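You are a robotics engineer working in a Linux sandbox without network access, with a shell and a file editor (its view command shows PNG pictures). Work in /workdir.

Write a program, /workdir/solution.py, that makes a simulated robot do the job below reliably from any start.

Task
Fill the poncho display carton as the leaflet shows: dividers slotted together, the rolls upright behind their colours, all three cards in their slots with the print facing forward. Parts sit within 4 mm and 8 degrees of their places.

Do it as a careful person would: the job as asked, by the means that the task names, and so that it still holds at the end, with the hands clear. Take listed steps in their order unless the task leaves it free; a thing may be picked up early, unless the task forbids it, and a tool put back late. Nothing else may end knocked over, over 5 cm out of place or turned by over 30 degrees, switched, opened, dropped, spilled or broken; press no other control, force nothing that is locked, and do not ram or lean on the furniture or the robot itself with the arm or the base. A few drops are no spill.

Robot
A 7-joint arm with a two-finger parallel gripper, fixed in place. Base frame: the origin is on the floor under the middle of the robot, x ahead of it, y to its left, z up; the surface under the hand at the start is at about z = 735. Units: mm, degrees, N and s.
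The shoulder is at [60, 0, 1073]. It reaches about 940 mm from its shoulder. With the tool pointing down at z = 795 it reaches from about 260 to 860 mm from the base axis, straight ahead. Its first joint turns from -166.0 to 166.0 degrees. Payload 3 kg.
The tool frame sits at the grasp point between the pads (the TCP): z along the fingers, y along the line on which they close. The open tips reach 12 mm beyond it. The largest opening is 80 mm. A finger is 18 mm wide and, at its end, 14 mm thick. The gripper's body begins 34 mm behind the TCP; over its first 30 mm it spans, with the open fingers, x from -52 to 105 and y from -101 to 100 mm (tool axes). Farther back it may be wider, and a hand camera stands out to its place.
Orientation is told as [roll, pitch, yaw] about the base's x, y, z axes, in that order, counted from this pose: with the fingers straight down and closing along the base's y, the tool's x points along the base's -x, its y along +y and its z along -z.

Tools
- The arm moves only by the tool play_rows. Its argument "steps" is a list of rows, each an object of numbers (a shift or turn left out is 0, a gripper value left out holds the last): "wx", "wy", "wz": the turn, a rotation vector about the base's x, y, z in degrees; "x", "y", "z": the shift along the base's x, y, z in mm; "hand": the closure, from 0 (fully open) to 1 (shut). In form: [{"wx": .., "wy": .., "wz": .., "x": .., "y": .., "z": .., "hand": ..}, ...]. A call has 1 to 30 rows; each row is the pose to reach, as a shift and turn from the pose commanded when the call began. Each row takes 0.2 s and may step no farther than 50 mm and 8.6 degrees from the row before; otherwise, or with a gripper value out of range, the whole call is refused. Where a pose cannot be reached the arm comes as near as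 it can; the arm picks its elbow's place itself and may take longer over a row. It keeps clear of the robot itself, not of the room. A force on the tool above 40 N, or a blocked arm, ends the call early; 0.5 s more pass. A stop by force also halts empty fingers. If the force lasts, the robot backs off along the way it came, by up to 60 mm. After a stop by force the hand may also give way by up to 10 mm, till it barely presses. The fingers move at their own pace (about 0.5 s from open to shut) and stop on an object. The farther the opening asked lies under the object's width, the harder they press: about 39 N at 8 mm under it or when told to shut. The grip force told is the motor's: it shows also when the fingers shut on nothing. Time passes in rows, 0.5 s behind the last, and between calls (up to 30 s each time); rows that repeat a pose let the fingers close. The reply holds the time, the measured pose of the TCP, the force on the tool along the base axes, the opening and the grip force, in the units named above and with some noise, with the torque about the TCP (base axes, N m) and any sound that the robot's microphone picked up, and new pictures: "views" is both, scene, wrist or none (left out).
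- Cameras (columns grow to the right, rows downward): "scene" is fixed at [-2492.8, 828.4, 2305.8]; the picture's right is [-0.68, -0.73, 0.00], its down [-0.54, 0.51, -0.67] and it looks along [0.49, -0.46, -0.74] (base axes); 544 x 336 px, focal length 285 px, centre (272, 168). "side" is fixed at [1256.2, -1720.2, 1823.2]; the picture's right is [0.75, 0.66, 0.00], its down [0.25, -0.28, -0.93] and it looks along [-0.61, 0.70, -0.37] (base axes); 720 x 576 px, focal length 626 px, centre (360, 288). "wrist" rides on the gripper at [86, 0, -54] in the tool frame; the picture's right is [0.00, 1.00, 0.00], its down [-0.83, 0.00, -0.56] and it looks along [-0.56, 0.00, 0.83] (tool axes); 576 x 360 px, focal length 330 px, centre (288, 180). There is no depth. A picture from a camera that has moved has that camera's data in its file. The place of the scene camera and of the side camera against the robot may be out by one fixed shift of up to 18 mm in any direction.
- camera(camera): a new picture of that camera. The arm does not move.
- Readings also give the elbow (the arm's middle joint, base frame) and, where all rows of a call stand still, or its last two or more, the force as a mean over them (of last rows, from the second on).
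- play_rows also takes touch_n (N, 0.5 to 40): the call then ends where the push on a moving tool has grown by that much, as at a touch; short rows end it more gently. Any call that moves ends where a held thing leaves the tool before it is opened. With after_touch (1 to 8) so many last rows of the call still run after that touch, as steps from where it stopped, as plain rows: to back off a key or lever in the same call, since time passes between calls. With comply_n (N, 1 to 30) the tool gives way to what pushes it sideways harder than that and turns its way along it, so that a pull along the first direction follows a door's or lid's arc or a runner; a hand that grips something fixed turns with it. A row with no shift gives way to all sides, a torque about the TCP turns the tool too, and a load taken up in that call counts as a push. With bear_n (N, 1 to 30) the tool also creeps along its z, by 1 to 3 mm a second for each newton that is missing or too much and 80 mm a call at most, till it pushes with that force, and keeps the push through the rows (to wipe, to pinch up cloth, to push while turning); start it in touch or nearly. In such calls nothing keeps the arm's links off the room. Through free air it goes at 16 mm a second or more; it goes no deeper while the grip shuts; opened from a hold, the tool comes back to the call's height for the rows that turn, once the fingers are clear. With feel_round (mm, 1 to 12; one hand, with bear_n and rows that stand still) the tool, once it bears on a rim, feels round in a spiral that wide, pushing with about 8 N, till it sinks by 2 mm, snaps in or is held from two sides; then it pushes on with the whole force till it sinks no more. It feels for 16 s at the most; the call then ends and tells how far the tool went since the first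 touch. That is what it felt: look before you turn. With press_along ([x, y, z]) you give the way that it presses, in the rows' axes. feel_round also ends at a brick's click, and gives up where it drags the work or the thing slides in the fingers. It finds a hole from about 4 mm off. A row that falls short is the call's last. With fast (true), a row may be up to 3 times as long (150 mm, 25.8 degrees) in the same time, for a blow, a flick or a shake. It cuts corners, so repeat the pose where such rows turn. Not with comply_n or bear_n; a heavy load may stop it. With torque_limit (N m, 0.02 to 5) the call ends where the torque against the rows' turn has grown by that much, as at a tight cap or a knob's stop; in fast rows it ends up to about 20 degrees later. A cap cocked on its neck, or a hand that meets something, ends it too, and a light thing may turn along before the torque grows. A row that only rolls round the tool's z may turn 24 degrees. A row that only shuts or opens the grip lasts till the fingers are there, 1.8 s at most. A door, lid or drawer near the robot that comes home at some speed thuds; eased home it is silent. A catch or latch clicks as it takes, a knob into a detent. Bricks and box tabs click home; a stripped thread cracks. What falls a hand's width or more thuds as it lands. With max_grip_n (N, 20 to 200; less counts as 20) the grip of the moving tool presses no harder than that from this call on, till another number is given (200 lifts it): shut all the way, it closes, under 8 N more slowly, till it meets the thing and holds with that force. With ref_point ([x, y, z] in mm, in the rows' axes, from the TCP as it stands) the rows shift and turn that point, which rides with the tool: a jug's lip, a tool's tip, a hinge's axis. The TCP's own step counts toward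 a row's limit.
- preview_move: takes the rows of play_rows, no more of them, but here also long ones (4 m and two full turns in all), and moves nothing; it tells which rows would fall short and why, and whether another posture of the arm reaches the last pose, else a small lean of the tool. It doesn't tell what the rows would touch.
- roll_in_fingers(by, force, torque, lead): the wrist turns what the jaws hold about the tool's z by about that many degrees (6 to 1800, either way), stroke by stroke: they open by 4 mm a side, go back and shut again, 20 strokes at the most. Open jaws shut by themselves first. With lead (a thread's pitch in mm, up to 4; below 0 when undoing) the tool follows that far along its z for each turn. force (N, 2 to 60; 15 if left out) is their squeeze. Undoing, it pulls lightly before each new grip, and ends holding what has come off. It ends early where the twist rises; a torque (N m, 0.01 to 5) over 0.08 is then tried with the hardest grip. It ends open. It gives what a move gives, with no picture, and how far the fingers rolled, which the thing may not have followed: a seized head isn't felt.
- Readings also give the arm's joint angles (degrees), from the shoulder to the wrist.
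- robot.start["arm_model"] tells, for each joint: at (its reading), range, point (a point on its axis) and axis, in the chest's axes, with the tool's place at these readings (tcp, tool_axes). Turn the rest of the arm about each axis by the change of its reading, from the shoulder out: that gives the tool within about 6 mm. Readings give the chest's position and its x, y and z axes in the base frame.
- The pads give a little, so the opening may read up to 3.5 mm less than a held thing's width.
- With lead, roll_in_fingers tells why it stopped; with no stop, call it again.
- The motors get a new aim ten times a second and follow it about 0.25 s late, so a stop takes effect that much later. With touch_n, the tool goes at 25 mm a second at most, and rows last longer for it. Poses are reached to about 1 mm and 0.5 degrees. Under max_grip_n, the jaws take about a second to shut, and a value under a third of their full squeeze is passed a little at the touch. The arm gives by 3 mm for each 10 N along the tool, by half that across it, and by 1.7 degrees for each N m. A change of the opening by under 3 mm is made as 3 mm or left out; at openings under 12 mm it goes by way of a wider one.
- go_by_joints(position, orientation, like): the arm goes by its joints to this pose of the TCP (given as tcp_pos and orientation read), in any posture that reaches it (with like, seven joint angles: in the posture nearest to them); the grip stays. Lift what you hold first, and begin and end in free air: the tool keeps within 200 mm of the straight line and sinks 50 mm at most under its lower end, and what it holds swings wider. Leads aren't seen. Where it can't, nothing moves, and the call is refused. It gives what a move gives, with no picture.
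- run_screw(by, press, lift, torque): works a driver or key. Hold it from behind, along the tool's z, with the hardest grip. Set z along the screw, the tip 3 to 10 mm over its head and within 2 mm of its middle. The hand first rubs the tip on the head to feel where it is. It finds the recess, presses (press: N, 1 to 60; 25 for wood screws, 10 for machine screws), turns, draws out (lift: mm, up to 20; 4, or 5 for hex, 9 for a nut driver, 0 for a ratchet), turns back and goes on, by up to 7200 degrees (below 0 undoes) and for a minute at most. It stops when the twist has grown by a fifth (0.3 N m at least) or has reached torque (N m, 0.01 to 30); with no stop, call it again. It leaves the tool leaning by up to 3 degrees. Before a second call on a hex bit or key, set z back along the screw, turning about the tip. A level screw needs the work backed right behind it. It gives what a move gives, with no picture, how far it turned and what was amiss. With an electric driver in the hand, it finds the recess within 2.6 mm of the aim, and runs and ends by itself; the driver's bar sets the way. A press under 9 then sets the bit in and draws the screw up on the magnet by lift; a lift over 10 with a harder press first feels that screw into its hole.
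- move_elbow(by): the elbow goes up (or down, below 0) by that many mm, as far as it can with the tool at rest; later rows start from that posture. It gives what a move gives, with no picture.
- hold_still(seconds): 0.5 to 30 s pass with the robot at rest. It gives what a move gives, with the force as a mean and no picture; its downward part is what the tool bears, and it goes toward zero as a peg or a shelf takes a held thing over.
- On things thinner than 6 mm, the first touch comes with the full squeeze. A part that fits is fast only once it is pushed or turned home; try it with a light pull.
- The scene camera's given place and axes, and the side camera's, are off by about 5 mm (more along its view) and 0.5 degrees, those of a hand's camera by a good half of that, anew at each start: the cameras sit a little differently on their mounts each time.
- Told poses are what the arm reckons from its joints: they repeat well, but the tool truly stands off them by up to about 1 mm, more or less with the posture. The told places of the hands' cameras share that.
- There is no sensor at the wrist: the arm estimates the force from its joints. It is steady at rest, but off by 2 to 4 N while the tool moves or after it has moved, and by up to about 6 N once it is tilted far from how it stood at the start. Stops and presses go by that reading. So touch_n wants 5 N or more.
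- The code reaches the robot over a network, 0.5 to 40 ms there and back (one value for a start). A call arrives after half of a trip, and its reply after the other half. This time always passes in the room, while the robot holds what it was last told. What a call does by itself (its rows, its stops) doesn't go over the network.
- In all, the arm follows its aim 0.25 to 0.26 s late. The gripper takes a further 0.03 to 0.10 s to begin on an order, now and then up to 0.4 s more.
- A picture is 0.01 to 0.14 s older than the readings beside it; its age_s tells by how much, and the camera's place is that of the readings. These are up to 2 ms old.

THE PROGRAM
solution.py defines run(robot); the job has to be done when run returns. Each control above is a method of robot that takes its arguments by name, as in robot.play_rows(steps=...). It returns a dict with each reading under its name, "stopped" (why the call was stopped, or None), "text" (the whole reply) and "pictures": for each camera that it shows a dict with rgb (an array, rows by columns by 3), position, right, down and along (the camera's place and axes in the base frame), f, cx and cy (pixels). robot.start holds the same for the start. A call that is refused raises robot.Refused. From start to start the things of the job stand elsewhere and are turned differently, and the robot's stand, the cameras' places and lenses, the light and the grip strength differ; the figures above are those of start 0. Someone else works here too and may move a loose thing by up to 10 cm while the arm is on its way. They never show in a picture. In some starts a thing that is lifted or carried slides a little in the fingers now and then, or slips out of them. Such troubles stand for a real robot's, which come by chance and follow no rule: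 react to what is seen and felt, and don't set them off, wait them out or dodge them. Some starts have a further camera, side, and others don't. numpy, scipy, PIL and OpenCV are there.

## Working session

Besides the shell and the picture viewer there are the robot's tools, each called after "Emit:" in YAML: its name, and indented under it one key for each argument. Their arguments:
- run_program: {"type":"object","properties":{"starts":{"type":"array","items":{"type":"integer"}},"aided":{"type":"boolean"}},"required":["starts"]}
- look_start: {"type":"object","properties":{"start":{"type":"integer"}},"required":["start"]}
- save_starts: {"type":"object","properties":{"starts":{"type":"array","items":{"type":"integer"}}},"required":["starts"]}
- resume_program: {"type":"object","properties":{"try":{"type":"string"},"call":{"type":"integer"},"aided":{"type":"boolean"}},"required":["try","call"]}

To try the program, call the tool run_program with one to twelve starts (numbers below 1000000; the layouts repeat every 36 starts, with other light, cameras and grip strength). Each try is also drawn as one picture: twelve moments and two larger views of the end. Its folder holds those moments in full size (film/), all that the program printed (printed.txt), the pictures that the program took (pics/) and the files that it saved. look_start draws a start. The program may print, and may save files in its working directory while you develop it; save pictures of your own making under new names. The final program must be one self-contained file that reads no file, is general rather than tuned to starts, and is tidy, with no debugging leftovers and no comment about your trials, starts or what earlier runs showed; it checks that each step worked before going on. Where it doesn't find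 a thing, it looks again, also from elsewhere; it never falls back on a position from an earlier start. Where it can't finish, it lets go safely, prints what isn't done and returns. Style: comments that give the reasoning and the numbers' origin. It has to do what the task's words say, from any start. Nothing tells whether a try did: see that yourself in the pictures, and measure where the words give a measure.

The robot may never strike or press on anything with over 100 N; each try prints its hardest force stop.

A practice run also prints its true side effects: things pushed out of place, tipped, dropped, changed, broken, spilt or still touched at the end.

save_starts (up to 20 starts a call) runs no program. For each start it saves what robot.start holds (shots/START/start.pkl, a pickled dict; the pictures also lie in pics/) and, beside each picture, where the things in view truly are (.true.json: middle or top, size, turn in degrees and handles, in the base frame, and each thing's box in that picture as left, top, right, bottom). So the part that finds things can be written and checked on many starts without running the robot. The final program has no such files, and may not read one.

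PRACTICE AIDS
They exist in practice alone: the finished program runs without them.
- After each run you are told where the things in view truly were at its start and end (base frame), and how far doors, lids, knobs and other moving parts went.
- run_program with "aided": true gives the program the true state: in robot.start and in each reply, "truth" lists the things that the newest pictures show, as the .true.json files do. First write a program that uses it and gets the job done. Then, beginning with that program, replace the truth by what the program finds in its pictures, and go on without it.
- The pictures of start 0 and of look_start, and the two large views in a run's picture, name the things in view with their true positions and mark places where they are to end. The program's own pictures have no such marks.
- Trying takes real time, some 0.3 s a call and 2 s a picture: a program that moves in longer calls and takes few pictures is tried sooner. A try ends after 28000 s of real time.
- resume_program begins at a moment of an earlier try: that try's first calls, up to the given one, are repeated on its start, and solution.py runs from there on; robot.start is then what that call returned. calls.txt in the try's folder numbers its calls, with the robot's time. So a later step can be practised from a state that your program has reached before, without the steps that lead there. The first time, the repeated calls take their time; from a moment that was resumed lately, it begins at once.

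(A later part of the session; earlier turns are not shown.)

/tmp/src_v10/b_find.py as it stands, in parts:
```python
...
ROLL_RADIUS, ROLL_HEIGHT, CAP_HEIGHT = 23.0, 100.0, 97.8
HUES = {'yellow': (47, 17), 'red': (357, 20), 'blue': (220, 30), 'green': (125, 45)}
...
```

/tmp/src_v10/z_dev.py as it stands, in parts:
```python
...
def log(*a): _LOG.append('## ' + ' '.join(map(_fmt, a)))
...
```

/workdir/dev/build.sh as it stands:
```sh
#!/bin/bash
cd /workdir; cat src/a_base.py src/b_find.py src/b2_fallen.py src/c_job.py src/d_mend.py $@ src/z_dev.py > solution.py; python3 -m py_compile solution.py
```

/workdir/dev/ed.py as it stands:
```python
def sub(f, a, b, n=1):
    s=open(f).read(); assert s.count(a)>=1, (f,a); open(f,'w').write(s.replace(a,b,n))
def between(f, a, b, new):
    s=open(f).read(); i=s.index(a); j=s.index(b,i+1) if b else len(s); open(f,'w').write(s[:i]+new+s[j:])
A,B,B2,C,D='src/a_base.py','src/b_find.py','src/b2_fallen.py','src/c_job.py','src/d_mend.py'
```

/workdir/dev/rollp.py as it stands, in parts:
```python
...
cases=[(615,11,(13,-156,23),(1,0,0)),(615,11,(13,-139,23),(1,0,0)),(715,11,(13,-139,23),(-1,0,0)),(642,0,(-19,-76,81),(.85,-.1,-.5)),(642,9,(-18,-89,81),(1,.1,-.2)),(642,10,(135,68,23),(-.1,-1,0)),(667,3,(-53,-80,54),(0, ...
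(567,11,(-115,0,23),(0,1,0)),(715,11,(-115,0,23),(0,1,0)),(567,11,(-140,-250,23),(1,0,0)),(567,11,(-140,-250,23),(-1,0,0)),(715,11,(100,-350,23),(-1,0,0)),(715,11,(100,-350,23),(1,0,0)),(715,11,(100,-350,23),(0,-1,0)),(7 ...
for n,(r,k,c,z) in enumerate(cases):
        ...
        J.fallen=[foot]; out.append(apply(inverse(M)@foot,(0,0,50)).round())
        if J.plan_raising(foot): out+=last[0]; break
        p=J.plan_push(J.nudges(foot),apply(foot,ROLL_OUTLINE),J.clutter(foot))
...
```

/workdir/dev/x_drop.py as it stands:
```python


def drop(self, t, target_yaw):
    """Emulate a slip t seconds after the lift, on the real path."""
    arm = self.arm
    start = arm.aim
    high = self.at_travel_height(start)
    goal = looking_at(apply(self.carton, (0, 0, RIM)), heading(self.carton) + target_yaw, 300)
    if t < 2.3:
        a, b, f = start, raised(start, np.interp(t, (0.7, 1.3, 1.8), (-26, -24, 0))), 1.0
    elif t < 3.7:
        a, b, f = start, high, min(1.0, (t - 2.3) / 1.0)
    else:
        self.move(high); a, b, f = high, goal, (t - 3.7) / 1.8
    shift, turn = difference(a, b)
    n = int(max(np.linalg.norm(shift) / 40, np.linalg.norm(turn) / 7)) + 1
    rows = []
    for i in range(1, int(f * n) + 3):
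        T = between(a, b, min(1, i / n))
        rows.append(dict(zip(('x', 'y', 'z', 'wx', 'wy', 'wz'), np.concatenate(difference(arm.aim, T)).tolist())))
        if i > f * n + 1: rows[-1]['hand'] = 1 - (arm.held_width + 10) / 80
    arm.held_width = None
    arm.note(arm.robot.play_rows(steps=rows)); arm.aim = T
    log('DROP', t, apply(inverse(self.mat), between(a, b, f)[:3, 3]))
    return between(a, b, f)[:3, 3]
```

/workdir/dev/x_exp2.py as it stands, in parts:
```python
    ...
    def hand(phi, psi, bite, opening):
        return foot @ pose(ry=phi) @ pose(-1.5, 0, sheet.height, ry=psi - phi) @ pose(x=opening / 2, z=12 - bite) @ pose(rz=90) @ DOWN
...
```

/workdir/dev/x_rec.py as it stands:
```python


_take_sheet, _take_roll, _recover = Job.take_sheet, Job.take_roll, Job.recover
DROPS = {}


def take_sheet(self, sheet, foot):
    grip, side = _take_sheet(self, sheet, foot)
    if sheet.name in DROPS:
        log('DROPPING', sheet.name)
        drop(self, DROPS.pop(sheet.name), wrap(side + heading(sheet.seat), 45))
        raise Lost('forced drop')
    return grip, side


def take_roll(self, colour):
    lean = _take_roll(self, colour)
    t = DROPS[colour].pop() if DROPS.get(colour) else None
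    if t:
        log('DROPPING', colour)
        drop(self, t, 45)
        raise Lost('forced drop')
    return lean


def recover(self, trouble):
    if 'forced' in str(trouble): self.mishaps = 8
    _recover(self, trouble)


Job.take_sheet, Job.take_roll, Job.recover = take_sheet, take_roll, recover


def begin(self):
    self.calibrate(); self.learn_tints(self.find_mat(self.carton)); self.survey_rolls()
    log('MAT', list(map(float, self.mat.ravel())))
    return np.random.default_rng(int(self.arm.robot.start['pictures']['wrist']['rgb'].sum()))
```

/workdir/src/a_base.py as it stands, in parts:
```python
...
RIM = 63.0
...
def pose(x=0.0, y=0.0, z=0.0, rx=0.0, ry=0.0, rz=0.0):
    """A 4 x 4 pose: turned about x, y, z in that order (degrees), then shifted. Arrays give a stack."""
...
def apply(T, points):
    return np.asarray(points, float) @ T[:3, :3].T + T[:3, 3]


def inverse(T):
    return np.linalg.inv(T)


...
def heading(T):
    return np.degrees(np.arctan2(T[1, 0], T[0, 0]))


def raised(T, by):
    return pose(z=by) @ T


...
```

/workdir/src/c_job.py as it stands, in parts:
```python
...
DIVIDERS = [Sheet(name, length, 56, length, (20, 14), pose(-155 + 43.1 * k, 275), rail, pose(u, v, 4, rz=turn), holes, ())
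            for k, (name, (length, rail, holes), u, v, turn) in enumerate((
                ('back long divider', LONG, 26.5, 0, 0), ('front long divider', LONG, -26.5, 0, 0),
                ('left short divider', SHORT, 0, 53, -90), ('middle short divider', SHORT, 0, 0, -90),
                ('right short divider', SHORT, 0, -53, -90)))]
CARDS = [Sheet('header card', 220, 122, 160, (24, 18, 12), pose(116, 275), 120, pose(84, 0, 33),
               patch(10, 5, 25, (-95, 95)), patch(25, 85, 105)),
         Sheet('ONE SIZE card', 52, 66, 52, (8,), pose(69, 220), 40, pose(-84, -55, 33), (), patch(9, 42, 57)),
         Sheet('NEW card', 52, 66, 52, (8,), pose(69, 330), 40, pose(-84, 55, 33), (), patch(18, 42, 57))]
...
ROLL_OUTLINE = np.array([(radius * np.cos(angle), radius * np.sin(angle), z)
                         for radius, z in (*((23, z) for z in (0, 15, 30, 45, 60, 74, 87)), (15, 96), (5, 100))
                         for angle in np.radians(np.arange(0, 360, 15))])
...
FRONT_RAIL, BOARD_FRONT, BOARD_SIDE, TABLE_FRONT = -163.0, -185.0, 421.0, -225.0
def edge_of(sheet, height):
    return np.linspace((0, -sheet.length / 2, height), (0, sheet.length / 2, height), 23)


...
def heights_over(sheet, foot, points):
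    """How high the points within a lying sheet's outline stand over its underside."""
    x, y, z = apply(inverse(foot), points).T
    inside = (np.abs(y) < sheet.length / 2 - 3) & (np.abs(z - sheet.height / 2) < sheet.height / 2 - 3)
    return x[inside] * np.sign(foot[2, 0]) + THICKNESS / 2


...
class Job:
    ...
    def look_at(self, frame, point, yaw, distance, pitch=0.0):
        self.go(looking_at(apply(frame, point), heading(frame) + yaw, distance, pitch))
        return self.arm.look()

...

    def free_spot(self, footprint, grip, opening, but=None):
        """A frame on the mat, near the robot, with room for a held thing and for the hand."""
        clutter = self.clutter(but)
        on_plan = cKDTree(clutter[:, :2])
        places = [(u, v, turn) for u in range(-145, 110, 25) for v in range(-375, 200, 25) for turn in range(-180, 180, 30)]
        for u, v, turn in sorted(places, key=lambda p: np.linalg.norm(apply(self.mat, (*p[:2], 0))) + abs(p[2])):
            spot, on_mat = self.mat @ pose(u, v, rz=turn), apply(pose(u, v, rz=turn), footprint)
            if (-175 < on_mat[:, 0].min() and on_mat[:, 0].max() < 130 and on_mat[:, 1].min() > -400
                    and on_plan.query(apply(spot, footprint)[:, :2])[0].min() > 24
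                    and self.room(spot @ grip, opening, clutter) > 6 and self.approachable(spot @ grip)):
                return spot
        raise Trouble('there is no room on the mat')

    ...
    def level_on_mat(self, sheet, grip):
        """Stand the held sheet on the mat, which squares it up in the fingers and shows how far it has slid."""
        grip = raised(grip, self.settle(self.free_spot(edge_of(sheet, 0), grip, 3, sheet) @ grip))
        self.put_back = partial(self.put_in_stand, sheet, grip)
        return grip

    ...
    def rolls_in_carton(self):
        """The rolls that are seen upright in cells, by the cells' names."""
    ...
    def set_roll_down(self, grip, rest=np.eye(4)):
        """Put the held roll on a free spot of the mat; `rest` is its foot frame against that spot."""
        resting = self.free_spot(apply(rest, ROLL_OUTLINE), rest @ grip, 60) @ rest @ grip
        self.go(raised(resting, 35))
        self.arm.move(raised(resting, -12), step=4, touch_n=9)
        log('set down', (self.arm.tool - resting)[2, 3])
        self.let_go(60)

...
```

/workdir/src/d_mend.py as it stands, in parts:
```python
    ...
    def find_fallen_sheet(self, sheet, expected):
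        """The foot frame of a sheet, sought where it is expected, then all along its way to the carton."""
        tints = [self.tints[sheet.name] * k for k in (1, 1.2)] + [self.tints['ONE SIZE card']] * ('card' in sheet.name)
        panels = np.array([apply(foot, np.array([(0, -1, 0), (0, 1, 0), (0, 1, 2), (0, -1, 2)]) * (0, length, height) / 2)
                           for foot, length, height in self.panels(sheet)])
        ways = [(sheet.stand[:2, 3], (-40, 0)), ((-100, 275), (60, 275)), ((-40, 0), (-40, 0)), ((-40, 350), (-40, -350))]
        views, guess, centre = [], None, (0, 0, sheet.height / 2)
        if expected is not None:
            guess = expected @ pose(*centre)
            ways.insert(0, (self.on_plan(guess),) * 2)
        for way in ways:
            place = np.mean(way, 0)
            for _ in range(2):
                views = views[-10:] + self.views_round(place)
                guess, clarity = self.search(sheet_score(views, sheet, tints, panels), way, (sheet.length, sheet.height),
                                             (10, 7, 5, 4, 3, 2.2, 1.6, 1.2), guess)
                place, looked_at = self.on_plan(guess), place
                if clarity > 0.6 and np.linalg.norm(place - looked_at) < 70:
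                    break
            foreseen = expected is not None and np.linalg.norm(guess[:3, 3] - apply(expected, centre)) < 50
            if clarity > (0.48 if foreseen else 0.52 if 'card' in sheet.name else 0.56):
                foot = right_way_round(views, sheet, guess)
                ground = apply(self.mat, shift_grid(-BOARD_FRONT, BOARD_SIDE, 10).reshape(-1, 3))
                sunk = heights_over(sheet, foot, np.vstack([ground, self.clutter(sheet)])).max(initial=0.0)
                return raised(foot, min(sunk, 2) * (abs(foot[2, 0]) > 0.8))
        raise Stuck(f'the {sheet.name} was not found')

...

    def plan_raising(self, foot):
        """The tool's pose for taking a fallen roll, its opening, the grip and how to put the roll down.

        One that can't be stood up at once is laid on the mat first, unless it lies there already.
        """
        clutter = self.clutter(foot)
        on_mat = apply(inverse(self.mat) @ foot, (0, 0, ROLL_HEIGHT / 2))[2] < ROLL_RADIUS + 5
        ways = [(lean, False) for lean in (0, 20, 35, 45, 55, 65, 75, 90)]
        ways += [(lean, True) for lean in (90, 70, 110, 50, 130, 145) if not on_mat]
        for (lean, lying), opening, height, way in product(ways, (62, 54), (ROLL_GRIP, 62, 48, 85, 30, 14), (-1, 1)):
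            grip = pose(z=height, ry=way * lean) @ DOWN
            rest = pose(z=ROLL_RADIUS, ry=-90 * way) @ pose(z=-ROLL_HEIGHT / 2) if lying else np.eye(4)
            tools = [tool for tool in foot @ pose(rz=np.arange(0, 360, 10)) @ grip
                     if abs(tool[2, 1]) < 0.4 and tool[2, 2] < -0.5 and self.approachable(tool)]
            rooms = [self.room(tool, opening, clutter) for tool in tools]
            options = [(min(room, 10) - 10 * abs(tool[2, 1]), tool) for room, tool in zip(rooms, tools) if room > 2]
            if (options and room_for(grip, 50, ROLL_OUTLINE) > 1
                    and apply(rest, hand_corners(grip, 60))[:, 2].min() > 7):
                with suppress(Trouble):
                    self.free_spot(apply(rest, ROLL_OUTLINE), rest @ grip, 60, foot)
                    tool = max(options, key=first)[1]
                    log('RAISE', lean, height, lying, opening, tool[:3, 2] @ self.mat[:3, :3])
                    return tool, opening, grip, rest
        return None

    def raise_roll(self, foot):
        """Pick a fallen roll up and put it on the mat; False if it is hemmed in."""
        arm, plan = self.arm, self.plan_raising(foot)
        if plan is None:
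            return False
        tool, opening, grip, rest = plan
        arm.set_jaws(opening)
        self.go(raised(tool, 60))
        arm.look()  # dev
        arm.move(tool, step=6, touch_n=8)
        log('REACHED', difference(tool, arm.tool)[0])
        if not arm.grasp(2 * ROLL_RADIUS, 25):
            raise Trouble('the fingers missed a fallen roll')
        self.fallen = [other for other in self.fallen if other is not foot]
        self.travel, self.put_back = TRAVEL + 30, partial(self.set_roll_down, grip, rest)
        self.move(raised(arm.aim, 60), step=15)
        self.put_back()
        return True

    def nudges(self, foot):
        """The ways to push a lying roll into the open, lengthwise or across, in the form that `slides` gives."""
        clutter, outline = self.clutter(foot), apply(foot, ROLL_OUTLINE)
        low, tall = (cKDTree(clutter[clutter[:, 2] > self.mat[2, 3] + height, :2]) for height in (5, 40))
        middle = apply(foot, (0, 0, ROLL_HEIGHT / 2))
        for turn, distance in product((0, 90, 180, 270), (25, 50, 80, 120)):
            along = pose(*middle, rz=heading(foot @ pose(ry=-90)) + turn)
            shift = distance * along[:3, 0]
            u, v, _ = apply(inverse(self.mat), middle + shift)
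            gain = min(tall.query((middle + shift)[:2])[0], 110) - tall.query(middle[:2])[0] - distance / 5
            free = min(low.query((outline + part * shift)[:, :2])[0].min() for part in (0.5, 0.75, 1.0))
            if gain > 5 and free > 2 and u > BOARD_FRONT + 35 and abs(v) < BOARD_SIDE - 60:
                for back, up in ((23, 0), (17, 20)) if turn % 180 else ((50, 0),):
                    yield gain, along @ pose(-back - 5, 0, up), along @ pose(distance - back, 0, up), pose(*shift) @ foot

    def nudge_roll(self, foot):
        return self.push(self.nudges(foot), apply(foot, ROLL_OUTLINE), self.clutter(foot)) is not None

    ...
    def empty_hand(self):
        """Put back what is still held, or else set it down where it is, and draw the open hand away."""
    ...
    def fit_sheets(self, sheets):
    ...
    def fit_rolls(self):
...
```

```bash
cd /workdir; cp -r src /tmp/src_v11; cat > /tmp/e.py <<'EOF'
exec(open('dev/ed.py').read())
between(D, "    def plan_raising(self, foot):", "        for (lean, lying), opening", '''    def plan_raising(self, foot):
        """The tool's pose for taking a fallen roll, its opening, the grip and how to put the roll down.

        One that can't be stood up at once is first laid down near the robot.
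        """
        clutter = self.clutter(foot)
        ways = ([(lean, False) for lean in (0, 20, 35, 45, 55, 65, 75, 90)]
                + [(lean, True) for lean in (90, 70, 110, 50, 130, 145)])
''')
between(D, "    def nudges(self, foot):", "    def nudge_roll", '''    def nudges(self, foot):
        """The ways to push a roll over the mat to where it can be taken, in the form that `slides` gives."""
        clutter, outline = self.clutter(foot), apply(foot, ROLL_OUTLINE)
        on_plan = cKDTree(clutter[clutter[:, 2] > self.mat[2, 3] + 5, :2])
        middle = apply(foot, (0, 0, ROLL_HEIGHT / 2))
        for turn, distance in product((0, 90, 180, 270), range(25, 250, 25)):
            along = pose(*middle, rz=heading(foot @ pose(ry=-90)) + turn)
            shift = distance * along[:3, 0]
            u, v, z = apply(inverse(self.mat), middle + shift)
            free = [on_plan.query((outline + part * shift)[:, :2])[0].min() for part in (0, 0.25, 0.5, 0.75, 1)]
            if (min(free[1:]) > min(free[0] - 1, 4) and u > BOARD_FRONT + 30 and abs(v) < BOARD_SIDE - 60 and z < 30
                    and self.plan_raising(pose(*shift) @ foot, foot)):
                for back, up in ((23, 0), (17, 20)) if turn % 180 else ((50, 0), (50, 10)):
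                    yield (100 + min(free[-1], 60) - distance / 4, along @ pose(-back - 5, 0, up),
                           along @ pose(distance - back, 0, up), pose(*shift) @ foot)

''')
sub(D, "def plan_raising(self, foot):", "def plan_raising(self, foot, clutter):")
sub(D, '''        """
        clutter = self.clutter(foot)
        ways = ([''', '''        """
        ways = ([''')
sub(D, "self.plan_raising(pose(*shift) @ foot, foot)", "self.plan_raising(pose(*shift) @ foot, clutter)")
sub(D, "arm, plan = self.arm, self.plan_raising(foot)", "arm, plan = self.arm, self.plan_raising(foot, self.clutter(foot))")
sub(D, "self.free_spot(apply(rest, ROLL_OUTLINE), rest @ grip, 60, foot)", "self.free_spot(apply(rest, ROLL_OUTLINE), rest @ grip, 60, clutter)")
sub(C, '''    def free_spot(self, footprint, grip, opening, but=None):
        """A frame on the mat, near the robot, with room for a held thing and for the hand."""
        clutter = self.clutter(but)
''', '''    def free_spot(self, footprint, grip, opening, clutter):
        """A frame on the mat, near the robot, with room for a held thing and for the hand."""
''')
sub(C, "self.free_spot(edge_of(sheet, 0), grip, 3, sheet)", "self.free_spot(edge_of(sheet, 0), grip, 3, self.clutter(sheet))")
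sub(C, "self.free_spot(apply(rest, ROLL_OUTLINE), rest @ grip, 60) @", "self.free_spot(apply(rest, ROLL_OUTLINE), rest @ grip, 60, self.clutter()) @")
sub('dev/rollp.py', "J.plan_raising(foot)", "J.plan_raising(foot,J.clutter(foot))")
sub('dev/rollp.py', "(615,11,(140,-250,23),(0,-1,0))]", "(615,11,(140,-250,23),(0,-1,0)),(642,3,(-19,-76,81),(.85,-.1,-.5)),(642,6,(-19,-76,81),(.85,-.1,-.5)),(642,9,(-19,-76,81),(.85,-.1,-.5))]")
EOF
python3 /tmp/e.py; time python3 dev/rollp.py
```

```text
0 615 [1. 0. 0.] [  13. -156.   23.] >-0,-55 z57> [  13. -206.   23.] RAISE 90 78.0 True 62 [-0.    0.15 -0.99] 11
1 615 [1. 0. 0.] [  13. -139.   23.] >-105,-0 z47> [ -87. -139.   23.] RAISE 110 14 True 62 [ 0.34 -0.02 -0.94] 26
2 715 [-1.  0.  0.] [  13. -139.   23.] >-105,-0 z47> [ -87. -139.   23.] RAISE 65 78.0 False 62 [ 0.42 -0.02 -0.91] 12
3 642 [ 0.86 -0.1  -0.5 ] [-19. -76.  81.] STUCK 11
4 642 [ 0.98  0.1  -0.2 ] [-18. -89.  81.] STUCK 1
5 642 [-0.1 -1.   0. ] [135.  68.  23.] STUCK 10
6 667 [0. 0. 1.] [-53. -80.  54.] RAISE 0 78.0 False 62 [ 0.  0. -1.] 0
7 667 [0. 0. 1.] [  0. -27.  54.] RAISE 0 85 False 62 [ 0.  0. -1.] 0
8 667 [ 0.  0. -1.] [  0. -27.  54.] STUCK 1
9 567 [0. 1. 0.] [-115.    0.   23.] >-0,-230 z47> [-115. -225.   23.] RAISE 90 78.0 False 62 [ 0.16 -0.   -0.99] 10
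10 715 [0. 1. 0.] [-115.   -0.   23.] >-0,-230 z47> [-115. -225.   23.] RAISE 90 78.0 False 62 [ 0.16 -0.   -0.99] 11
11 567 [1. 0. 0.] [-140. -250.   23.] RAISE 45 78.0 False 62 [-0.71 -0.01 -0.71] 0
12 567 [-1.  0.  0.] [-140. -250.   23.] RAISE 65 78.0 False 62 [ 0.42 -0.02 -0.91] 0
13 715 [-1.  0.  0.] [ 100. -350.   23.] RAISE 65 78.0 False 62 [ 0.42 -0.02 -0.91] 0
14 715 [1. 0. 0.] [ 100. -350.   23.] RAISE 90 14 True 62 [-0.   -0.19 -0.98] 1
15 715 [ 0. -1.  0.] [ 100. -350.   23.] RAISE 90 14 True 62 [ 0.16  0.   -0.99] 1
16 715 [0. 1. 0.] [  -0. -170.   23.] RAISE 90 48 True 62 [-0.01 -0.   -1.  ] 0
17 615 [ 0. -1.  0.] [   0. -170.   23.] RAISE 45 78.0 False 62 [-0.01  0.71 -0.71] 0
18 615 [ 0. -1.  0.] [-202. -200.   12.] RAISE 45 78.0 False 62 [ 0.12  0.71 -0.7 ] 0
19 615 [ 0. -1.  0.] [ 140. -250.   23.] RAISE 65 78.0 False 62 [-0.01  0.42 -0.91] 0
20 642 [ 0.86 -0.1  -0.5 ] [-19. -76.  81.] RAISE 110 14 True 62 [-0.18 -0.   -0.98] 7
21 642 [ 0.86 -0.1  -0.5 ] [-19. -76.  81.] RAISE 90 30 True 62 [-0.48  0.21 -0.85] 0
22 642 [ 0.86 -0.1  -0.5 ] [-19. -76.  81.] STUCK 1
real	1m45.092s
user	1m44.609s
sys	0m0.082s
```

```bash
cd /workdir; grep -n "FOUND\|TROUBLE\|Stuck\|DROP\|WAYS\|RESCUE\|PUSH" runs/031_start138/log.txt | tail -12; cat dev/resc.py | head -40
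```

```text
475:## DROPPING blue
478:## DROP 3.98 [   8.95 -308.16  234.27]
479:## TROUBLE forced drop
655:## DROPPING NEW card
658:## DROP 4.33 [ 35.79 181.94 253.79]
659:## TROUBLE forced drop
670:## TROUBLE the NEW card is not in its stand
689:## FOUND [ -1.28 164.36  -1.15] [ 0.02 -1.   -0.  ] [-0.03  0.   -1.  ] 0.85
690:## WAYS [-0.14  0.   -0.12  0.  ]
691:## TROUBLE the NEW card lies where the fingers can neither get under it nor push it
714:    raise Stuck(f'the {sheet.name} lies where the fingers can neither get under it nor push it')
715:<run_path>.Stuck: the NEW card lies where the fingers can neither get under it nor push it
import sys,time; sys.path.insert(0,'dev')
from lib import *
exec(''.join(open('src/'+f).read() for f in ('a_base.py','b_find.py','b2_fallen.py','c_job.py','d_mend.py')))
last=[None]
def log(*a): last[0]=a
ALL=DIVIDERS+CARDS
from functools import partial
cases=[(567,0,(-143,273.4,13.5),(0,1,0),(0,0,1)),(717,1,(-141,273.4,13.5),(0,1,0),(0,0,1)),(667,4,(-88,144,1.5),(.97,.22,0),(0,0,1)),(617,2,(-96,184,9.7),(.55,.83,.11),(-.06,-.1,.99)),(717,2,(-170.5,75.5,1.5),(.5,.87,0),(0,0,1)),(717,3,(-54.8,275,13.5),(0,1,0),(0,0,1)),
(567,2,(-191,275,-1),(0,1,0),(-.31,0,.95)),(717,0,(-188,275,0),(0,1,0),(-.31,0,.95)),(567,3,(-135,20,1.5),(0,1,0),(0,0,1)),(672,1,(-40,142,63),(0,1,-.05),(0,.05,1)),
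(667,6,(-40,160,1.5),(.6,.8,0),(0,0,1)),(667,5,(-40,270,13.5),(.1,1,0),(0,0,1)),(567,7,(-60,320,13.5),(.2,1,0),(0,0,1)),(567,1,(-116,157,8),(0,1,.06),(0,-.06,1)),
(567,1,(-11,35,41),(0,.95,.31),(0,-.31,.95)),(617,1,(-86,231,22),(0,1,0),(.8,0,-.6)),(667,2,(-50,290,27),(0,1,0),(-.6,0,.8)),(667,0,(-128,280,30),(0,1,0),(.83,0,-.55)),(567,1,(-16,9,37),(0,.96,.29),(0,-.29,.96)),(567,4,(-112,275,77),(0,0,1),(1,0,0)),(717,3,(-112,275,77),(0,0,1),(1,0,0)),(717,0,(-155,275,110),(0,0,1),(1,0,0)),(567,0,(-155,275,110),(0,0,1),(1,0,0)),(567,2,(-182,179,1.5),(.7,-.7,0),(0,0,1)),(667,7,(-1,164,1),(0,-1,0),(0,0,1)),(667,6,(150,165,20),(.1,1,-.2),(-.8,0,.6))]
for n,(r,k,c,y,x) in enumerate(cases):
    if len(sys.argv)>1 and str(n) not in sys.argv: continue
    M=pose(rz=45)@pose(r,0,746)
    J=Job.__new__(Job); J.mat=J.carton=M; J.travel=260; J.fallen=[]; J.tried=[]; J.done=[o.name for o in ALL[:k]]+([c.name for c in CELLS] if k>4 else [])
    J.rolls=[] if k>4 else [Roll('red',apply(M,(-143+82*i,v,0)),0) for i in range(4) for v in (-190,-272,-354)]
    x=unit(x); y=unit(np.array(y)-x*(x@y)); z=np.cross(x,y)
    T=pose(*c); T[:3,:3]=np.c_[x,y,z]; sheet=ALL[k]
    foot=M@T@pose(z=-sheet.height/2)
    out=[]; t=time.time()
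    for step in range(10):
        m=inverse(M)@foot@pose(z=sheet.height/2); u,v,z=m[:3,3]
        out.append(f'({u:.0f},{v:.0f},{(heading(m@pose(rz=90))%180)-90:.0f}°)')
        def grip(b):
            if J.plan_rescue(sheet,foot,b): a=last[0]; out.append(f'GRIP w{a[2]} o{a[3]} g{a[4][1]:.0f},{a[4][2]:.0f} b{a[5]:.0f} z{a[-1]} cost {a[1]:.0f}'); return True
        def pp(*a): return J.plan_push(J.slides(sheet,foot,*a),apply(foot,face_of(sheet)),J.clutter(sheet))
        if grip(.8): break
        if z>=16 and grip(.4): break
        p=pp(FRONT_RAIL + 5 if z > 5 else BOARD_FRONT + 6, (50, 25, 12))
        if p is None and grip(.4): break
        if p is None: out.append('RISK'); p=pp(max(u - 24, TABLE_FRONT + 10), (25, 12))
        if p is None: out.append('STUCK'); break
        out.append('>%.0f,%.0f>'%tuple(last[0][6][:2])); foot=p[2]
    print(n,r,sheet.name,*out,round(time.time()-t),flush=True)
```

```bash
cd /workdir; grep -n "MAT" runs/031_start138/log.txt | head -2; sed -i 's/(667,6,(150,165,20),(.1,1,-.2),(-.8,0,.6))\]/(667,6,(150,165,20),(.1,1,-.2),(-.8,0,.6)),(667,7,(-1.3,164.4,.85),(0.02,-1,0),(-.03,0,-1)),(667,7,(-1.3,164.4,2.2),(0.02,-1,0),(-.03,0,-1)),(715,7,(-1.3,164.4,.85),(0.02,-1,0),(-.03,0,-1))]/' dev/resc.py; python3 dev/resc.py 24 26 27 28
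```

```text
31:## MAT [0.7086063647232004, -0.705604010670128, 0.0, 434.2439456674151, 0.7056040106701281, 0.7086063647232005, 0.0, 505.39279495354094, 0.0, 0.0, 0.9999999999999998, 747.053299719137, 0.0, 0.0, 0.0, 1.0]
24 667 NEW card (-1,164,0°) >-55,0> (-48,157,12°) >-57,0> (-93,149,29°) >-55,-15> (-142,137,26°) >-28,48> (-171,170,47°) >-12,12> (-176,179,42°) RISK >-22,-22> (-196,166,35°) GRIP w55 o56 g-18,5 b81 z[ 0.56 -0.1  -0.82] cost 48 18
26 667 NEW card (-1,164,1°) RISK STUCK 9
27 667 NEW card (-1,164,1°) >-55,0> (-48,157,14°) >-53,-14> (-96,143,16°) >-53,-14> (-139,124,30°) >-28,48> (-164,167,30°) >-15,8> (-175,171,33°) RISK >-22,22> (-194,183,43°) GRIP w55 o56 g-28,58 b48 z[ 0.55 -0.04 -0.83] cost 8 21
28 715 NEW card (-1,164,1°) RISK STUCK 9
```

```bash
cd /workdir; cat > /tmp/e.py <<'EOF'
exec(open('dev/ed.py').read())
sub(D, '''                sunk = heights_over(sheet, foot, np.vstack([ground, self.clutter(sheet)])).max(initial=0.0)
                return raised(foot, min(sunk, 2) * (abs(foot[2, 0]) > 0.8))''', '''                sunk = max(min(heights_over(sheet, foot, points).max(initial=0.0), most)
                           for points, most in ((ground, 5), (self.clutter(sheet), 2)))
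                return raised(foot, sunk * (abs(foot[2, 0]) > 0.8))''')
between(D, "    def nudges(self, foot):", "                for back, up in", '''    def nudges(self, foot):
        """The ways to push a lying roll to where it can be taken, in the form that `slides` gives."""
        clutter, outline = self.clutter(foot), apply(foot, ROLL_OUTLINE)
        in_the_way = cKDTree(clutter[clutter[:, 2] > outline[:, 2].min() + 5])
        middle = apply(foot, (0, 0, ROLL_HEIGHT / 2))
        for turn, distance in product((0, 90, 180, 270), range(25, 250, 25)):
            along = pose(*middle, rz=heading(foot @ pose(ry=-90)) + turn)
            shift = distance * along[:3, 0]
            u, v, _ = apply(inverse(self.mat), middle + shift)
            free = [in_the_way.query(outline + part * shift)[0].min() for part in (0, 0.25, 0.5, 0.75, 1)]
            if (abs(foot[2, 2]) < 0.3 and min(free[1:]) > min(free[0] - 1, 6) and u > BOARD_FRONT + 30
                    and abs(v) < BOARD_SIDE - 60 and self.plan_raising(pose(*shift) @ foot, clutter)):
''')
sub(D, "yield (100 + min(free[-1], 60) - distance / 4,", "yield (100 + min(free[-1], 30) - distance / 4,")
EOF
python3 /tmp/e.py; time python3 dev/rollp.py 0 1 2 4 5 9 10
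```

```text
0 615 [1. 0. 0.] [  13. -156.   23.] >-0,-55 z57> [  13. -206.   23.] RAISE 90 78.0 True 62 [-0.    0.15 -0.99] 10
1 615 [1. 0. 0.] [  13. -139.   23.] >-105,-0 z47> [ -87. -139.   23.] RAISE 110 14 True 62 [ 0.34 -0.02 -0.94] 9
2 715 [-1.  0.  0.] [  13. -139.   23.] >-105,-0 z47> [ -87. -139.   23.] RAISE 65 78.0 False 62 [ 0.42 -0.02 -0.91] 8
4 642 [ 0.98  0.1  -0.2 ] [-18. -89.  81.] >10,-104 z114> [  -8. -189.   81.] RAISE 65 85 False 62 [-0.57 -0.23 -0.79] 16
5 642 [-0.1 -1.   0. ] [135.  68.  23.] STUCK 8
9 567 [0. 1. 0.] [-115.    0.   23.] >-0,-205 z47> [-115. -200.   23.] RAISE 90 78.0 False 62 [ 0.16 -0.   -0.99] 11
10 715 [0. 1. 0.] [-115.   -0.   23.] >-0,-205 z47> [-115. -200.   23.] RAISE 90 78.0 False 62 [ 0.16 -0.   -0.99] 11
real	1m12.309s
user	1m11.535s
sys	0m0.054s
```

```bash
cd /workdir; cat > dev/x_b.py <<'EOF'


def do(self):
    rng = begin(self)
    for colour in rng.choice(list(HUES), 2, replace=False): DROPS[str(colour)] = [rng.uniform(2.3, 5.2)] + [None] * rng.integers(3)
    for card in CARDS[1:]: DROPS[card.name] = rng.uniform(2.3, 4.7)
    self.fit_sheets(DIVIDERS)
    try: self.fit_rolls()
    except Trouble as t: log('ROLLS FAILED', t); self.mishaps = 0
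    for card in CARDS:
        try: self.fit_sheets([card])
        except Trouble as t: log('CARD FAILED', t); self.mishaps = 0; self.empty_hand()
    filled = self.rolls_in_carton()
    log('FINAL', len(filled))
    self.look_at(self.carton, (0, 0, RIM), 0, 330)
Job.do = do
EOF
dev/build.sh dev/x_drop.py dev/x_rec.py dev/x_b.py
```

```text
(no output)
```

Emit:
run_program:
  starts: [146,147,148,149,150,151,152,153]
  aided: true

```text
start 146: the program ran to its end; ended at 4702 s after 1752 calls; force stops 2, the hardest at 40 N; side effects: none; picture: runs/032_start146/film.png
truly, at the start (base frame, mm): long divider middle [131.0, 590.0, 774.0], turned -45.0 degrees; long divider middle [161.0, 621.0, 774.0], turned -45.0 degrees; short divider middle [192.0, 651.0, 774.0], turned -45.0 degrees; short divider middle [222.0, 682.0, 774.0], turned -45.0 degrees; short divider middle [252.0, 712.0, 774.0], turned -45.0 degrees; yellow poncho roll middle [584.0, 154.0, 796.0], turned -36.0 degrees; yellow poncho roll middle [642.0, 328.0, 796.0], turned -51.0 degrees; yellow poncho roll middle [468.0, 270.0, 796.0], turned -70.0 degrees; red poncho roll middle [642.0, 212.0, 796.0], turned -35.0 degrees; red poncho roll middle [700.0, 386.0, 796.0], turned -50.0 degrees; red poncho roll middle [526.0, 328.0, 796.0], turned -69.0 degrees; blue poncho roll middle [700.0, 270.0, 796.0], turned -34.0 degrees; blue poncho roll middle [526.0, 212.0, 796.0], turned -53.0 degrees; blue poncho roll middle [584.0, 386.0, 796.0], turned -68.0 degrees; green poncho roll middle [745.0, 327.0, 796.0], turned -38.0 degrees; green poncho roll middle [584.0, 270.0, 796.0], turned -52.0 degrees
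truly, at the end (base frame, mm): long divider middle [466.0, 517.0, 778.0], turned -43.0 degrees; long divider middle [430.0, 478.0, 778.0], turned -43.0 degrees; short divider middle [409.0, 533.0, 778.0], turned -133.0 degrees; short divider middle [448.0, 497.0, 778.0], turned -132.0 degrees; short divider middle [486.0, 462.0, 778.0], turned -132.0 degrees; yellow poncho roll middle [389.0, 551.0, 800.0], turned -33.0 degrees; yellow poncho roll middle [353.0, 512.0, 800.0], turned -49.0 degrees; yellow poncho roll middle [425.0, 591.0, 800.0], turned -68.0 degrees; red poncho roll middle [428.0, 515.0, 800.0], turned -32.0 degrees; red poncho roll middle [393.0, 477.0, 800.0], turned -48.0 degrees; red poncho roll middle [463.0, 554.0, 800.0], turned -67.0 degrees; blue poncho roll middle [432.0, 440.0, 800.0], turned -32.0 degrees; blue poncho roll middle [503.0, 518.0, 800.0], turned -51.0 degrees; blue poncho roll middle [467.0, 480.0, 800.0], turned -66.0 degrees; green poncho roll middle [471.0, 405.0, 800.0], turned -36.0 degrees; green poncho roll middle [542.0, 483.0, 800.0], turned -50.0 degrees

start 147: the program ran to its end; ended at 2745 s after 1158 calls; force stops 1, the hardest at 40 N; side effects: none; picture: runs/032_start147/film.png
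truly, at the start (base frame, mm): long divider middle [131.0, 590.0, 774.0], turned -45.0 degrees; long divider middle [161.0, 621.0, 774.0], turned -45.0 degrees; short divider middle [192.0, 651.0, 774.0], turned -45.0 degrees; short divider middle [222.0, 682.0, 774.0], turned -45.0 degrees; short divider middle [252.0, 712.0, 774.0], turned -45.0 degrees; yellow poncho roll middle [589.0, 163.0, 796.0], turned -40.0 degrees; yellow poncho roll middle [652.0, 321.0, 796.0], turned -15.0 degrees; yellow poncho roll middle [468.0, 270.0, 796.0], turned -70.0 degrees; red poncho roll middle [642.0, 212.0, 796.0], turned -35.0 degrees; red poncho roll middle [700.0, 386.0, 796.0], turned -50.0 degrees; red poncho roll middle [526.0, 328.0, 796.0], turned -69.0 degrees; blue poncho roll middle [700.0, 270.0, 796.0], turned -34.0 degrees; blue poncho roll middle [526.0, 212.0, 796.0], turned -53.0 degrees; blue poncho roll middle [576.0, 397.0, 796.0], turned 99.0 degrees; green poncho roll middle [758.0, 328.0, 796.0], turned -33.0 degrees; green poncho roll middle [584.0, 270.0, 796.0], turned -52.0 degrees
truly, at the end (base frame, mm): long divider middle [454.0, 524.0, 778.0], turned -45.0 degrees; long divider middle [416.0, 487.0, 778.0], turned -46.0 degrees; short divider middle [398.0, 543.0, 778.0], turned -136.0 degrees; short divider middle [435.0, 505.0, 778.0], turned 46.0 degrees; short divider middle [472.0, 467.0, 778.0], turned -134.0 degrees; yellow poncho roll middle [380.0, 560.0, 800.0], turned -40.0 degrees; yellow poncho roll middle [342.0, 526.0, 800.0], turned -15.0 degrees; yellow poncho roll middle [418.0, 598.0, 800.0], turned -69.0 degrees; red poncho roll middle [415.0, 523.0, 800.0], turned -34.0 degrees; red poncho roll middle [378.0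, 487.0, 800.0], turned -51.0 degrees; red poncho roll middle [454.0, 562.0, 800.0], turned -68.0 degrees; blue poncho roll middle [414.0, 449.0, 800.0], turned -34.0 degrees; blue poncho roll middle [489.0, 525.0, 800.0], turned -55.0 degrees; blue poncho roll middle [454.0, 489.0, 800.0], turned 101.0 degrees; green poncho roll middle [455.0, 411.0, 800.0], turned -33.0 degrees; green poncho roll middle [526.0, 488.0, 800.0], turned -53.0 degrees

start 148: the program ran to its end; ended at 3989 s after 1527 calls; force stops 0; side effects: none; picture: runs/032_start148/film.png
truly, at the start (base frame, mm): long divider middle [166.0, 555.0, 774.0], turned -45.0 degrees; long divider middle [197.0, 585.0, 774.0], turned -45.0 degrees; short divider middle [227.0, 616.0, 774.0], turned -45.0 degrees; short divider middle [257.0, 646.0, 774.0], turned -45.0 degrees; short divider middle [288.0, 677.0, 774.0], turned -45.0 degrees; yellow poncho roll middle [619.0, 119.0, 796.0], turned -36.0 degrees; yellow poncho roll middle [677.0, 293.0, 796.0], turned -51.0 degrees; yellow poncho roll middle [503.0, 235.0, 796.0], turned -70.0 degrees; red poncho roll middle [693.0, 178.0, 796.0], turned -67.0 degrees; red poncho roll middle [729.0, 339.0, 796.0], turned 9.0 degrees; red poncho roll middle [561.0, 293.0, 796.0], turned -69.0 degrees; blue poncho roll middle [735.0, 235.0, 796.0], turned -34.0 degrees; blue poncho roll middle [561.0, 177.0, 796.0], turned -53.0 degrees; blue poncho roll middle [619.0, 351.0, 796.0], turned -68.0 degrees; green poncho roll middle [793.0, 293.0, 796.0], turned -33.0 degrees; green poncho roll middle [619.0, 235.0, 796.0], turned -52.0 degrees
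truly, at the end (base frame, mm): long divider middle [502.0, 498.0, 778.0], turned -47.0 degrees; long divider middle [463.0, 462.0, 778.0], turned -47.0 degrees; short divider middle [446.0, 519.0, 778.0], turned -136.0 degrees; short divider middle [483.0, 480.0, 778.0], turned -137.0 degrees; short divider middle [519.0, 442.0, 778.0], turned -137.0 degrees; yellow poncho roll middle [428.0, 538.0, 800.0], turned -38.0 degrees; yellow poncho roll middle [390.0, 503.0, 800.0], turned -53.0 degrees; yellow poncho roll middle [466.0, 575.0, 800.0], turned -72.0 degrees; red poncho roll middle [462.0, 501.0, 800.0], turned -55.0 degrees; red poncho roll middle [468.0, 449.0, 828.0], turned 86.0 degrees; red poncho roll middle [503.0, 536.0, 800.0], turned -71.0 degrees; blue poncho roll middle [738.0, 238.0, 796.0], turned -36.0 degrees; blue poncho roll middle [539.0, 497.0, 800.0], turned -55.0 degrees; blue poncho roll middle [626.0, 357.0, 796.0], turned -70.0 degrees; green poncho roll middle [798.0, 294.0, 796.0], turned -35.0 degrees; green poncho roll middle [575.0, 459.0, 800.0], turned -54.0 degrees

start 149: the program ran to its end; ended at 4762 s after 1741 calls; force stops 0; side effects: none; picture: runs/032_start149/film.png
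truly, at the start (base frame, mm): long divider middle [166.0, 555.0, 774.0], turned -45.0 degrees; long divider middle [197.0, 585.0, 774.0], turned -45.0 degrees; short divider middle [227.0, 616.0, 774.0], turned -45.0 degrees; short divider middle [257.0, 646.0, 774.0], turned -45.0 degrees; short divider middle [288.0, 677.0, 774.0], turned -45.0 degrees; yellow poncho roll middle [619.0, 119.0, 796.0], turned -36.0 degrees; yellow poncho roll middle [677.0, 293.0, 796.0], turned -51.0 degrees; yellow poncho roll middle [484.0, 244.0, 796.0], turned -151.0 degrees; red poncho roll middle [677.0, 177.0, 796.0], turned -35.0 degrees; red poncho roll middle [735.0, 351.0, 796.0], turned -50.0 degrees; red poncho roll middle [561.0, 293.0, 796.0], turned -69.0 degrees; blue poncho roll middle [735.0, 235.0, 796.0], turned -34.0 degrees; blue poncho roll middle [571.0, 182.0, 796.0], turned 123.0 degrees; blue poncho roll middle [619.0, 351.0, 796.0], turned -68.0 degrees; green poncho roll middle [793.0, 293.0, 796.0], turned -33.0 degrees; green poncho roll middle [619.0, 235.0, 796.0], turned -52.0 degrees
truly, at the end (base frame, mm): long divider middle [490.0, 487.0, 778.0], turned -45.0 degrees; long divider middle [453.0, 450.0, 778.0], turned -45.0 degrees; short divider middle [434.0, 505.0, 778.0], turned -135.0 degrees; short divider middle [471.0, 468.0, 778.0], turned -135.0 degrees; short divider middle [509.0, 431.0, 778.0], turned -134.0 degrees; yellow poncho roll middle [415.0, 524.0, 800.0], turned -35.0 degrees; yellow poncho roll middle [379.0, 486.0, 800.0], turned -51.0 degrees; yellow poncho roll middle [451.0, 562.0, 800.0], turned -150.0 degrees; red poncho roll middle [453.0, 486.0, 800.0], turned -35.0 degrees; red poncho roll middle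 [415.0, 449.0, 800.0], turned -22.0 degrees; red poncho roll middle [490.0, 524.0, 800.0], turned -69.0 degrees; blue poncho roll middle [490.0, 449.0, 800.0], turned -34.0 degrees; blue poncho roll middle [527.0, 487.0, 800.0], turned 124.0 degrees; blue poncho roll middle [453.0, 411.0, 800.0], turned -143.0 degrees; green poncho roll middle [794.0, 293.0, 796.0], turned -33.0 degrees; green poncho roll middle [566.0, 449.0, 800.0], turned -52.0 degrees

start 150: the program ran to its end; ended at 4067 s after 1393 calls; force stops 0; side effects: poncho yellow0 on the floor; picture: runs/032_start150/film.png
truly, at the start (base frame, mm): long divider middle [60.0, 520.0, 774.0], turned -45.0 degrees; long divider middle [91.0, 550.0, 774.0], turned -45.0 degrees; short divider middle [121.0, 581.0, 774.0], turned -45.0 degrees; short divider middle [151.0, 611.0, 774.0], turned -45.0 degrees; short divider middle [182.0, 641.0, 774.0], turned -45.0 degrees; yellow poncho roll middle [513.0, 83.0, 796.0], turned -36.0 degrees; yellow poncho roll middle [571.0, 257.0, 796.0], turned -51.0 degrees; yellow poncho roll middle [386.0, 205.0, 796.0], turned -39.0 degrees; red poncho roll middle [571.0, 141.0, 796.0], turned -35.0 degrees; red poncho roll middle [629.0, 315.0, 796.0], turned -50.0 degrees; red poncho roll middle [455.0, 257.0, 796.0], turned -69.0 degrees; blue poncho roll middle [629.0, 199.0, 796.0], turned -34.0 degrees; blue poncho roll middle [455.0, 141.0, 796.0], turned -53.0 degrees; blue poncho roll middle [513.0, 315.0, 796.0], turned -68.0 degrees; green poncho roll middle [687.0, 257.0, 796.0], turned -33.0 degrees; green poncho roll middle [513.0, 199.0, 796.0], turned -52.0 degrees
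truly, at the end (base frame, mm): long divider middle [384.0, 452.0, 778.0], turned -45.0 degrees; long divider middle [345.0, 417.0, 778.0], turned -45.0 degrees; short divider middle [326.0, 472.0, 778.0], turned -137.0 degrees; short divider middle [365.0, 434.0, 778.0], turned -137.0 degrees; short divider middle [402.0, 397.0, 778.0], turned -138.0 degrees; yellow poncho roll middle [493.0, -85.0, 23.0], turned 117.0 degrees; yellow poncho roll middle [394.0, 330.0, 830.0], turned -100.0 degrees; yellow poncho roll middle [346.0, 528.0, 800.0], turned -39.0 degrees; red poncho roll middle [571.0, 142.0, 796.0], turned -35.0 degrees; red poncho roll middle [630.0, 315.0, 796.0], turned -50.0 degrees; red poncho roll middle [456.0, 258.0, 796.0], turned -69.0 degrees; blue poncho roll middle [629.0, 200.0, 796.0], turned -34.0 degrees; blue poncho roll middle [455.0, 142.0, 796.0], turned -53.0 degrees; blue poncho roll middle [514.0, 316.0, 796.0], turned -68.0 degrees; green poncho roll middle [687.0, 257.0, 796.0], turned -33.0 degrees; green poncho roll middle [513.0, 200.0, 796.0], turned -52.0 degrees

start 151: the program ran to its end; ended at 2671 s after 1121 calls; force stops 0; side effects: none; picture: runs/032_start151/film.png
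truly, at the start (base frame, mm): long divider middle [202.0, 590.0, 774.0], turned -45.0 degrees; long divider middle [232.0, 621.0, 774.0], turned -45.0 degrees; short divider middle [262.0, 651.0, 774.0], turned -45.0 degrees; short divider middle [293.0, 682.0, 774.0], turned -45.0 degrees; short divider middle [323.0, 712.0, 774.0], turned -45.0 degrees; yellow poncho roll middle [655.0, 154.0, 796.0], turned -36.0 degrees; yellow poncho roll middle [713.0, 328.0, 796.0], turned -51.0 degrees; yellow poncho roll middle [539.0, 270.0, 796.0], turned -70.0 degrees; red poncho roll middle [713.0, 212.0, 796.0], turned -35.0 degrees; red poncho roll middle [761.0, 376.0, 796.0], turned 27.0 degrees; red poncho roll middle [597.0, 328.0, 796.0], turned -69.0 degrees; blue poncho roll middle [775.0, 259.0, 796.0], turned -117.0 degrees; blue poncho roll middle [605.0, 219.0, 796.0], turned 37.0 degrees; blue poncho roll middle [655.0, 386.0, 796.0], turned -68.0 degrees; green poncho roll middle [840.0, 338.0, 796.0], turned -71.0 degrees; green poncho roll middle [655.0, 270.0, 796.0], turned -52.0 degrees
truly, at the end (base frame, mm): long divider middle [524.0, 523.0, 778.0], turned -45.0 degrees; long divider middle [487.0, 486.0, 778.0], turned -45.0 degrees; short divider middle [468.0, 541.0, 778.0], turned -135.0 degrees; short divider middle [505.0, 505.0, 778.0], turned -135.0 degrees; short divider middle [543.0, 468.0, 778.0], turned -134.0 degrees; yellow poncho roll middle [449.0, 561.0, 800.0], turned -35.0 degrees; yellow poncho roll middle [412.0, 522.0, 800.0], turned -51.0 degrees; yellow poncho roll middle [486.0, 598.0, 800.0], turned -70.0 degrees; red poncho roll middle [486.0, 524.0, 800.0], turned -35.0 degrees; red poncho roll middle [449.0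, 485.0, 800.0], turned 27.0 degrees; red poncho roll middle [524.0, 560.0, 800.0], turned -69.0 degrees; blue poncho roll middle [487.0, 448.0, 800.0], turned -117.0 degrees; blue poncho roll middle [562.0, 523.0, 800.0], turned 37.0 degrees; blue poncho roll middle [524.0, 485.0, 800.0], turned -68.0 degrees; green poncho roll middle [528.0, 412.0, 800.0], turned -53.0 degrees; green poncho roll middle [600.0, 486.0, 800.0], turned -52.0 degrees

start 152: the program ran to its end; ended at 4386 s after 1679 calls; force stops 0; side effects: poncho green1 on the floor; picture: runs/032_start152/film.png
truly, at the start (base frame, mm): long divider middle [166.0, 555.0, 774.0], turned -45.0 degrees; long divider middle [197.0, 585.0, 774.0], turned -45.0 degrees; short divider middle [227.0, 616.0, 774.0], turned -45.0 degrees; short divider middle [257.0, 646.0, 774.0], turned -45.0 degrees; short divider middle [288.0, 677.0, 774.0], turned -45.0 degrees; yellow poncho roll middle [619.0, 98.0, 796.0], turned -157.0 degrees; yellow poncho roll middle [677.0, 293.0, 796.0], turned -51.0 degrees; yellow poncho roll middle [488.0, 226.0, 796.0], turned 64.0 degrees; red poncho roll middle [677.0, 177.0, 796.0], turned -35.0 degrees; red poncho roll middle [735.0, 351.0, 796.0], turned -50.0 degrees; red poncho roll middle [561.0, 293.0, 796.0], turned -69.0 degrees; blue poncho roll middle [735.0, 235.0, 796.0], turned -34.0 degrees; blue poncho roll middle [573.0, 177.0, 796.0], turned -35.0 degrees; blue poncho roll middle [619.0, 351.0, 796.0], turned -68.0 degrees; green poncho roll middle [793.0, 293.0, 796.0], turned -33.0 degrees; green poncho roll middle [619.0, 235.0, 796.0], turned -52.0 degrees
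truly, at the end (base frame, mm): long divider middle [489.0, 487.0, 778.0], turned -45.0 degrees; long divider middle [451.0, 449.0, 778.0], turned -45.0 degrees; short divider middle [433.0, 505.0, 778.0], turned -135.0 degrees; short divider middle [470.0, 467.0, 778.0], turned -135.0 degrees; short divider middle [507.0, 431.0, 778.0], turned -135.0 degrees; yellow poncho roll middle [413.0, 524.0, 800.0], turned -157.0 degrees; yellow poncho roll middle [377.0, 487.0, 800.0], turned -51.0 degrees; yellow poncho roll middle [451.0, 562.0, 800.0], turned 65.0 degrees; red poncho roll middle [452.0, 486.0, 800.0], turned -35.0 degrees; red poncho roll middle [415.0, 449.0, 800.0], turned -50.0 degrees; red poncho roll middle [489.0, 524.0, 800.0], turned -69.0 degrees; blue poncho roll middle [452.0, 411.0, 800.0], turned -34.0 degrees; blue poncho roll middle [527.0, 487.0, 800.0], turned -35.0 degrees; blue poncho roll middle [490.0, 448.0, 800.0], turned -68.0 degrees; green poncho roll middle [526.0, 411.0, 800.0], turned -33.0 degrees; green poncho roll middle [-452.0, 1357.0, 23.0], turned -70.0 degrees

start 153: the program ran to its end; ended at 2170 s after 975 calls; force stops 0; side effects: none; picture: runs/032_start153/film.png
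truly, at the start (base frame, mm): long divider middle [202.0, 590.0, 774.0], turned -45.0 degrees; long divider middle [232.0, 621.0, 774.0], turned -45.0 degrees; short divider middle [262.0, 651.0, 774.0], turned -45.0 degrees; short divider middle [293.0, 682.0, 774.0], turned -45.0 degrees; short divider middle [323.0, 712.0, 774.0], turned -45.0 degrees; yellow poncho roll middle [652.0, 143.0, 796.0], turned 14.0 degrees; yellow poncho roll middle [713.0, 328.0, 796.0], turned -51.0 degrees; yellow poncho roll middle [539.0, 270.0, 796.0], turned -70.0 degrees; red poncho roll middle [713.0, 212.0, 796.0], turned -35.0 degrees; red poncho roll middle [771.0, 386.0, 796.0], turned -50.0 degrees; red poncho roll middle [597.0, 328.0, 796.0], turned -69.0 degrees; blue poncho roll middle [771.0, 270.0, 796.0], turned -34.0 degrees; blue poncho roll middle [597.0, 212.0, 796.0], turned -53.0 degrees; blue poncho roll middle [655.0, 386.0, 796.0], turned -68.0 degrees; green poncho roll middle [829.0, 328.0, 796.0], turned -33.0 degrees; green poncho roll middle [655.0, 270.0, 796.0], turned -52.0 degrees
truly, at the end (base frame, mm): long divider middle [529.0, 529.0, 778.0], turned -46.0 degrees; long divider middle [491.0, 492.0, 778.0], turned -46.0 degrees; short divider middle [473.0, 548.0, 778.0], turned -136.0 degrees; short divider middle [510.0, 511.0, 778.0], turned -136.0 degrees; short divider middle [547.0, 473.0, 778.0], turned -136.0 degrees; yellow poncho roll middle [455.0, 567.0, 800.0], turned 13.0 degrees; yellow poncho roll middle [417.0, 531.0, 800.0], turned -52.0 degrees; yellow poncho roll middle [493.0, 604.0, 800.0], turned -70.0 degrees; red poncho roll middle [492.0, 529.0, 800.0], turned -35.0 degrees; red poncho roll middle [454.0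, 493.0, 800.0], turned -80.0 degrees; red poncho roll middle [530.0, 567.0, 800.0], turned -70.0 degrees; blue poncho roll middle [491.0, 454.0, 800.0], turned -35.0 degrees; blue poncho roll middle [567.0, 529.0, 800.0], turned -54.0 degrees; blue poncho roll middle [528.0, 492.0, 800.0], turned -69.0 degrees; green poncho roll middle [528.0, 417.0, 800.0], turned -63.0 degrees; green poncho roll middle [603.0, 491.0, 800.0], turned -53.0 degrees
```

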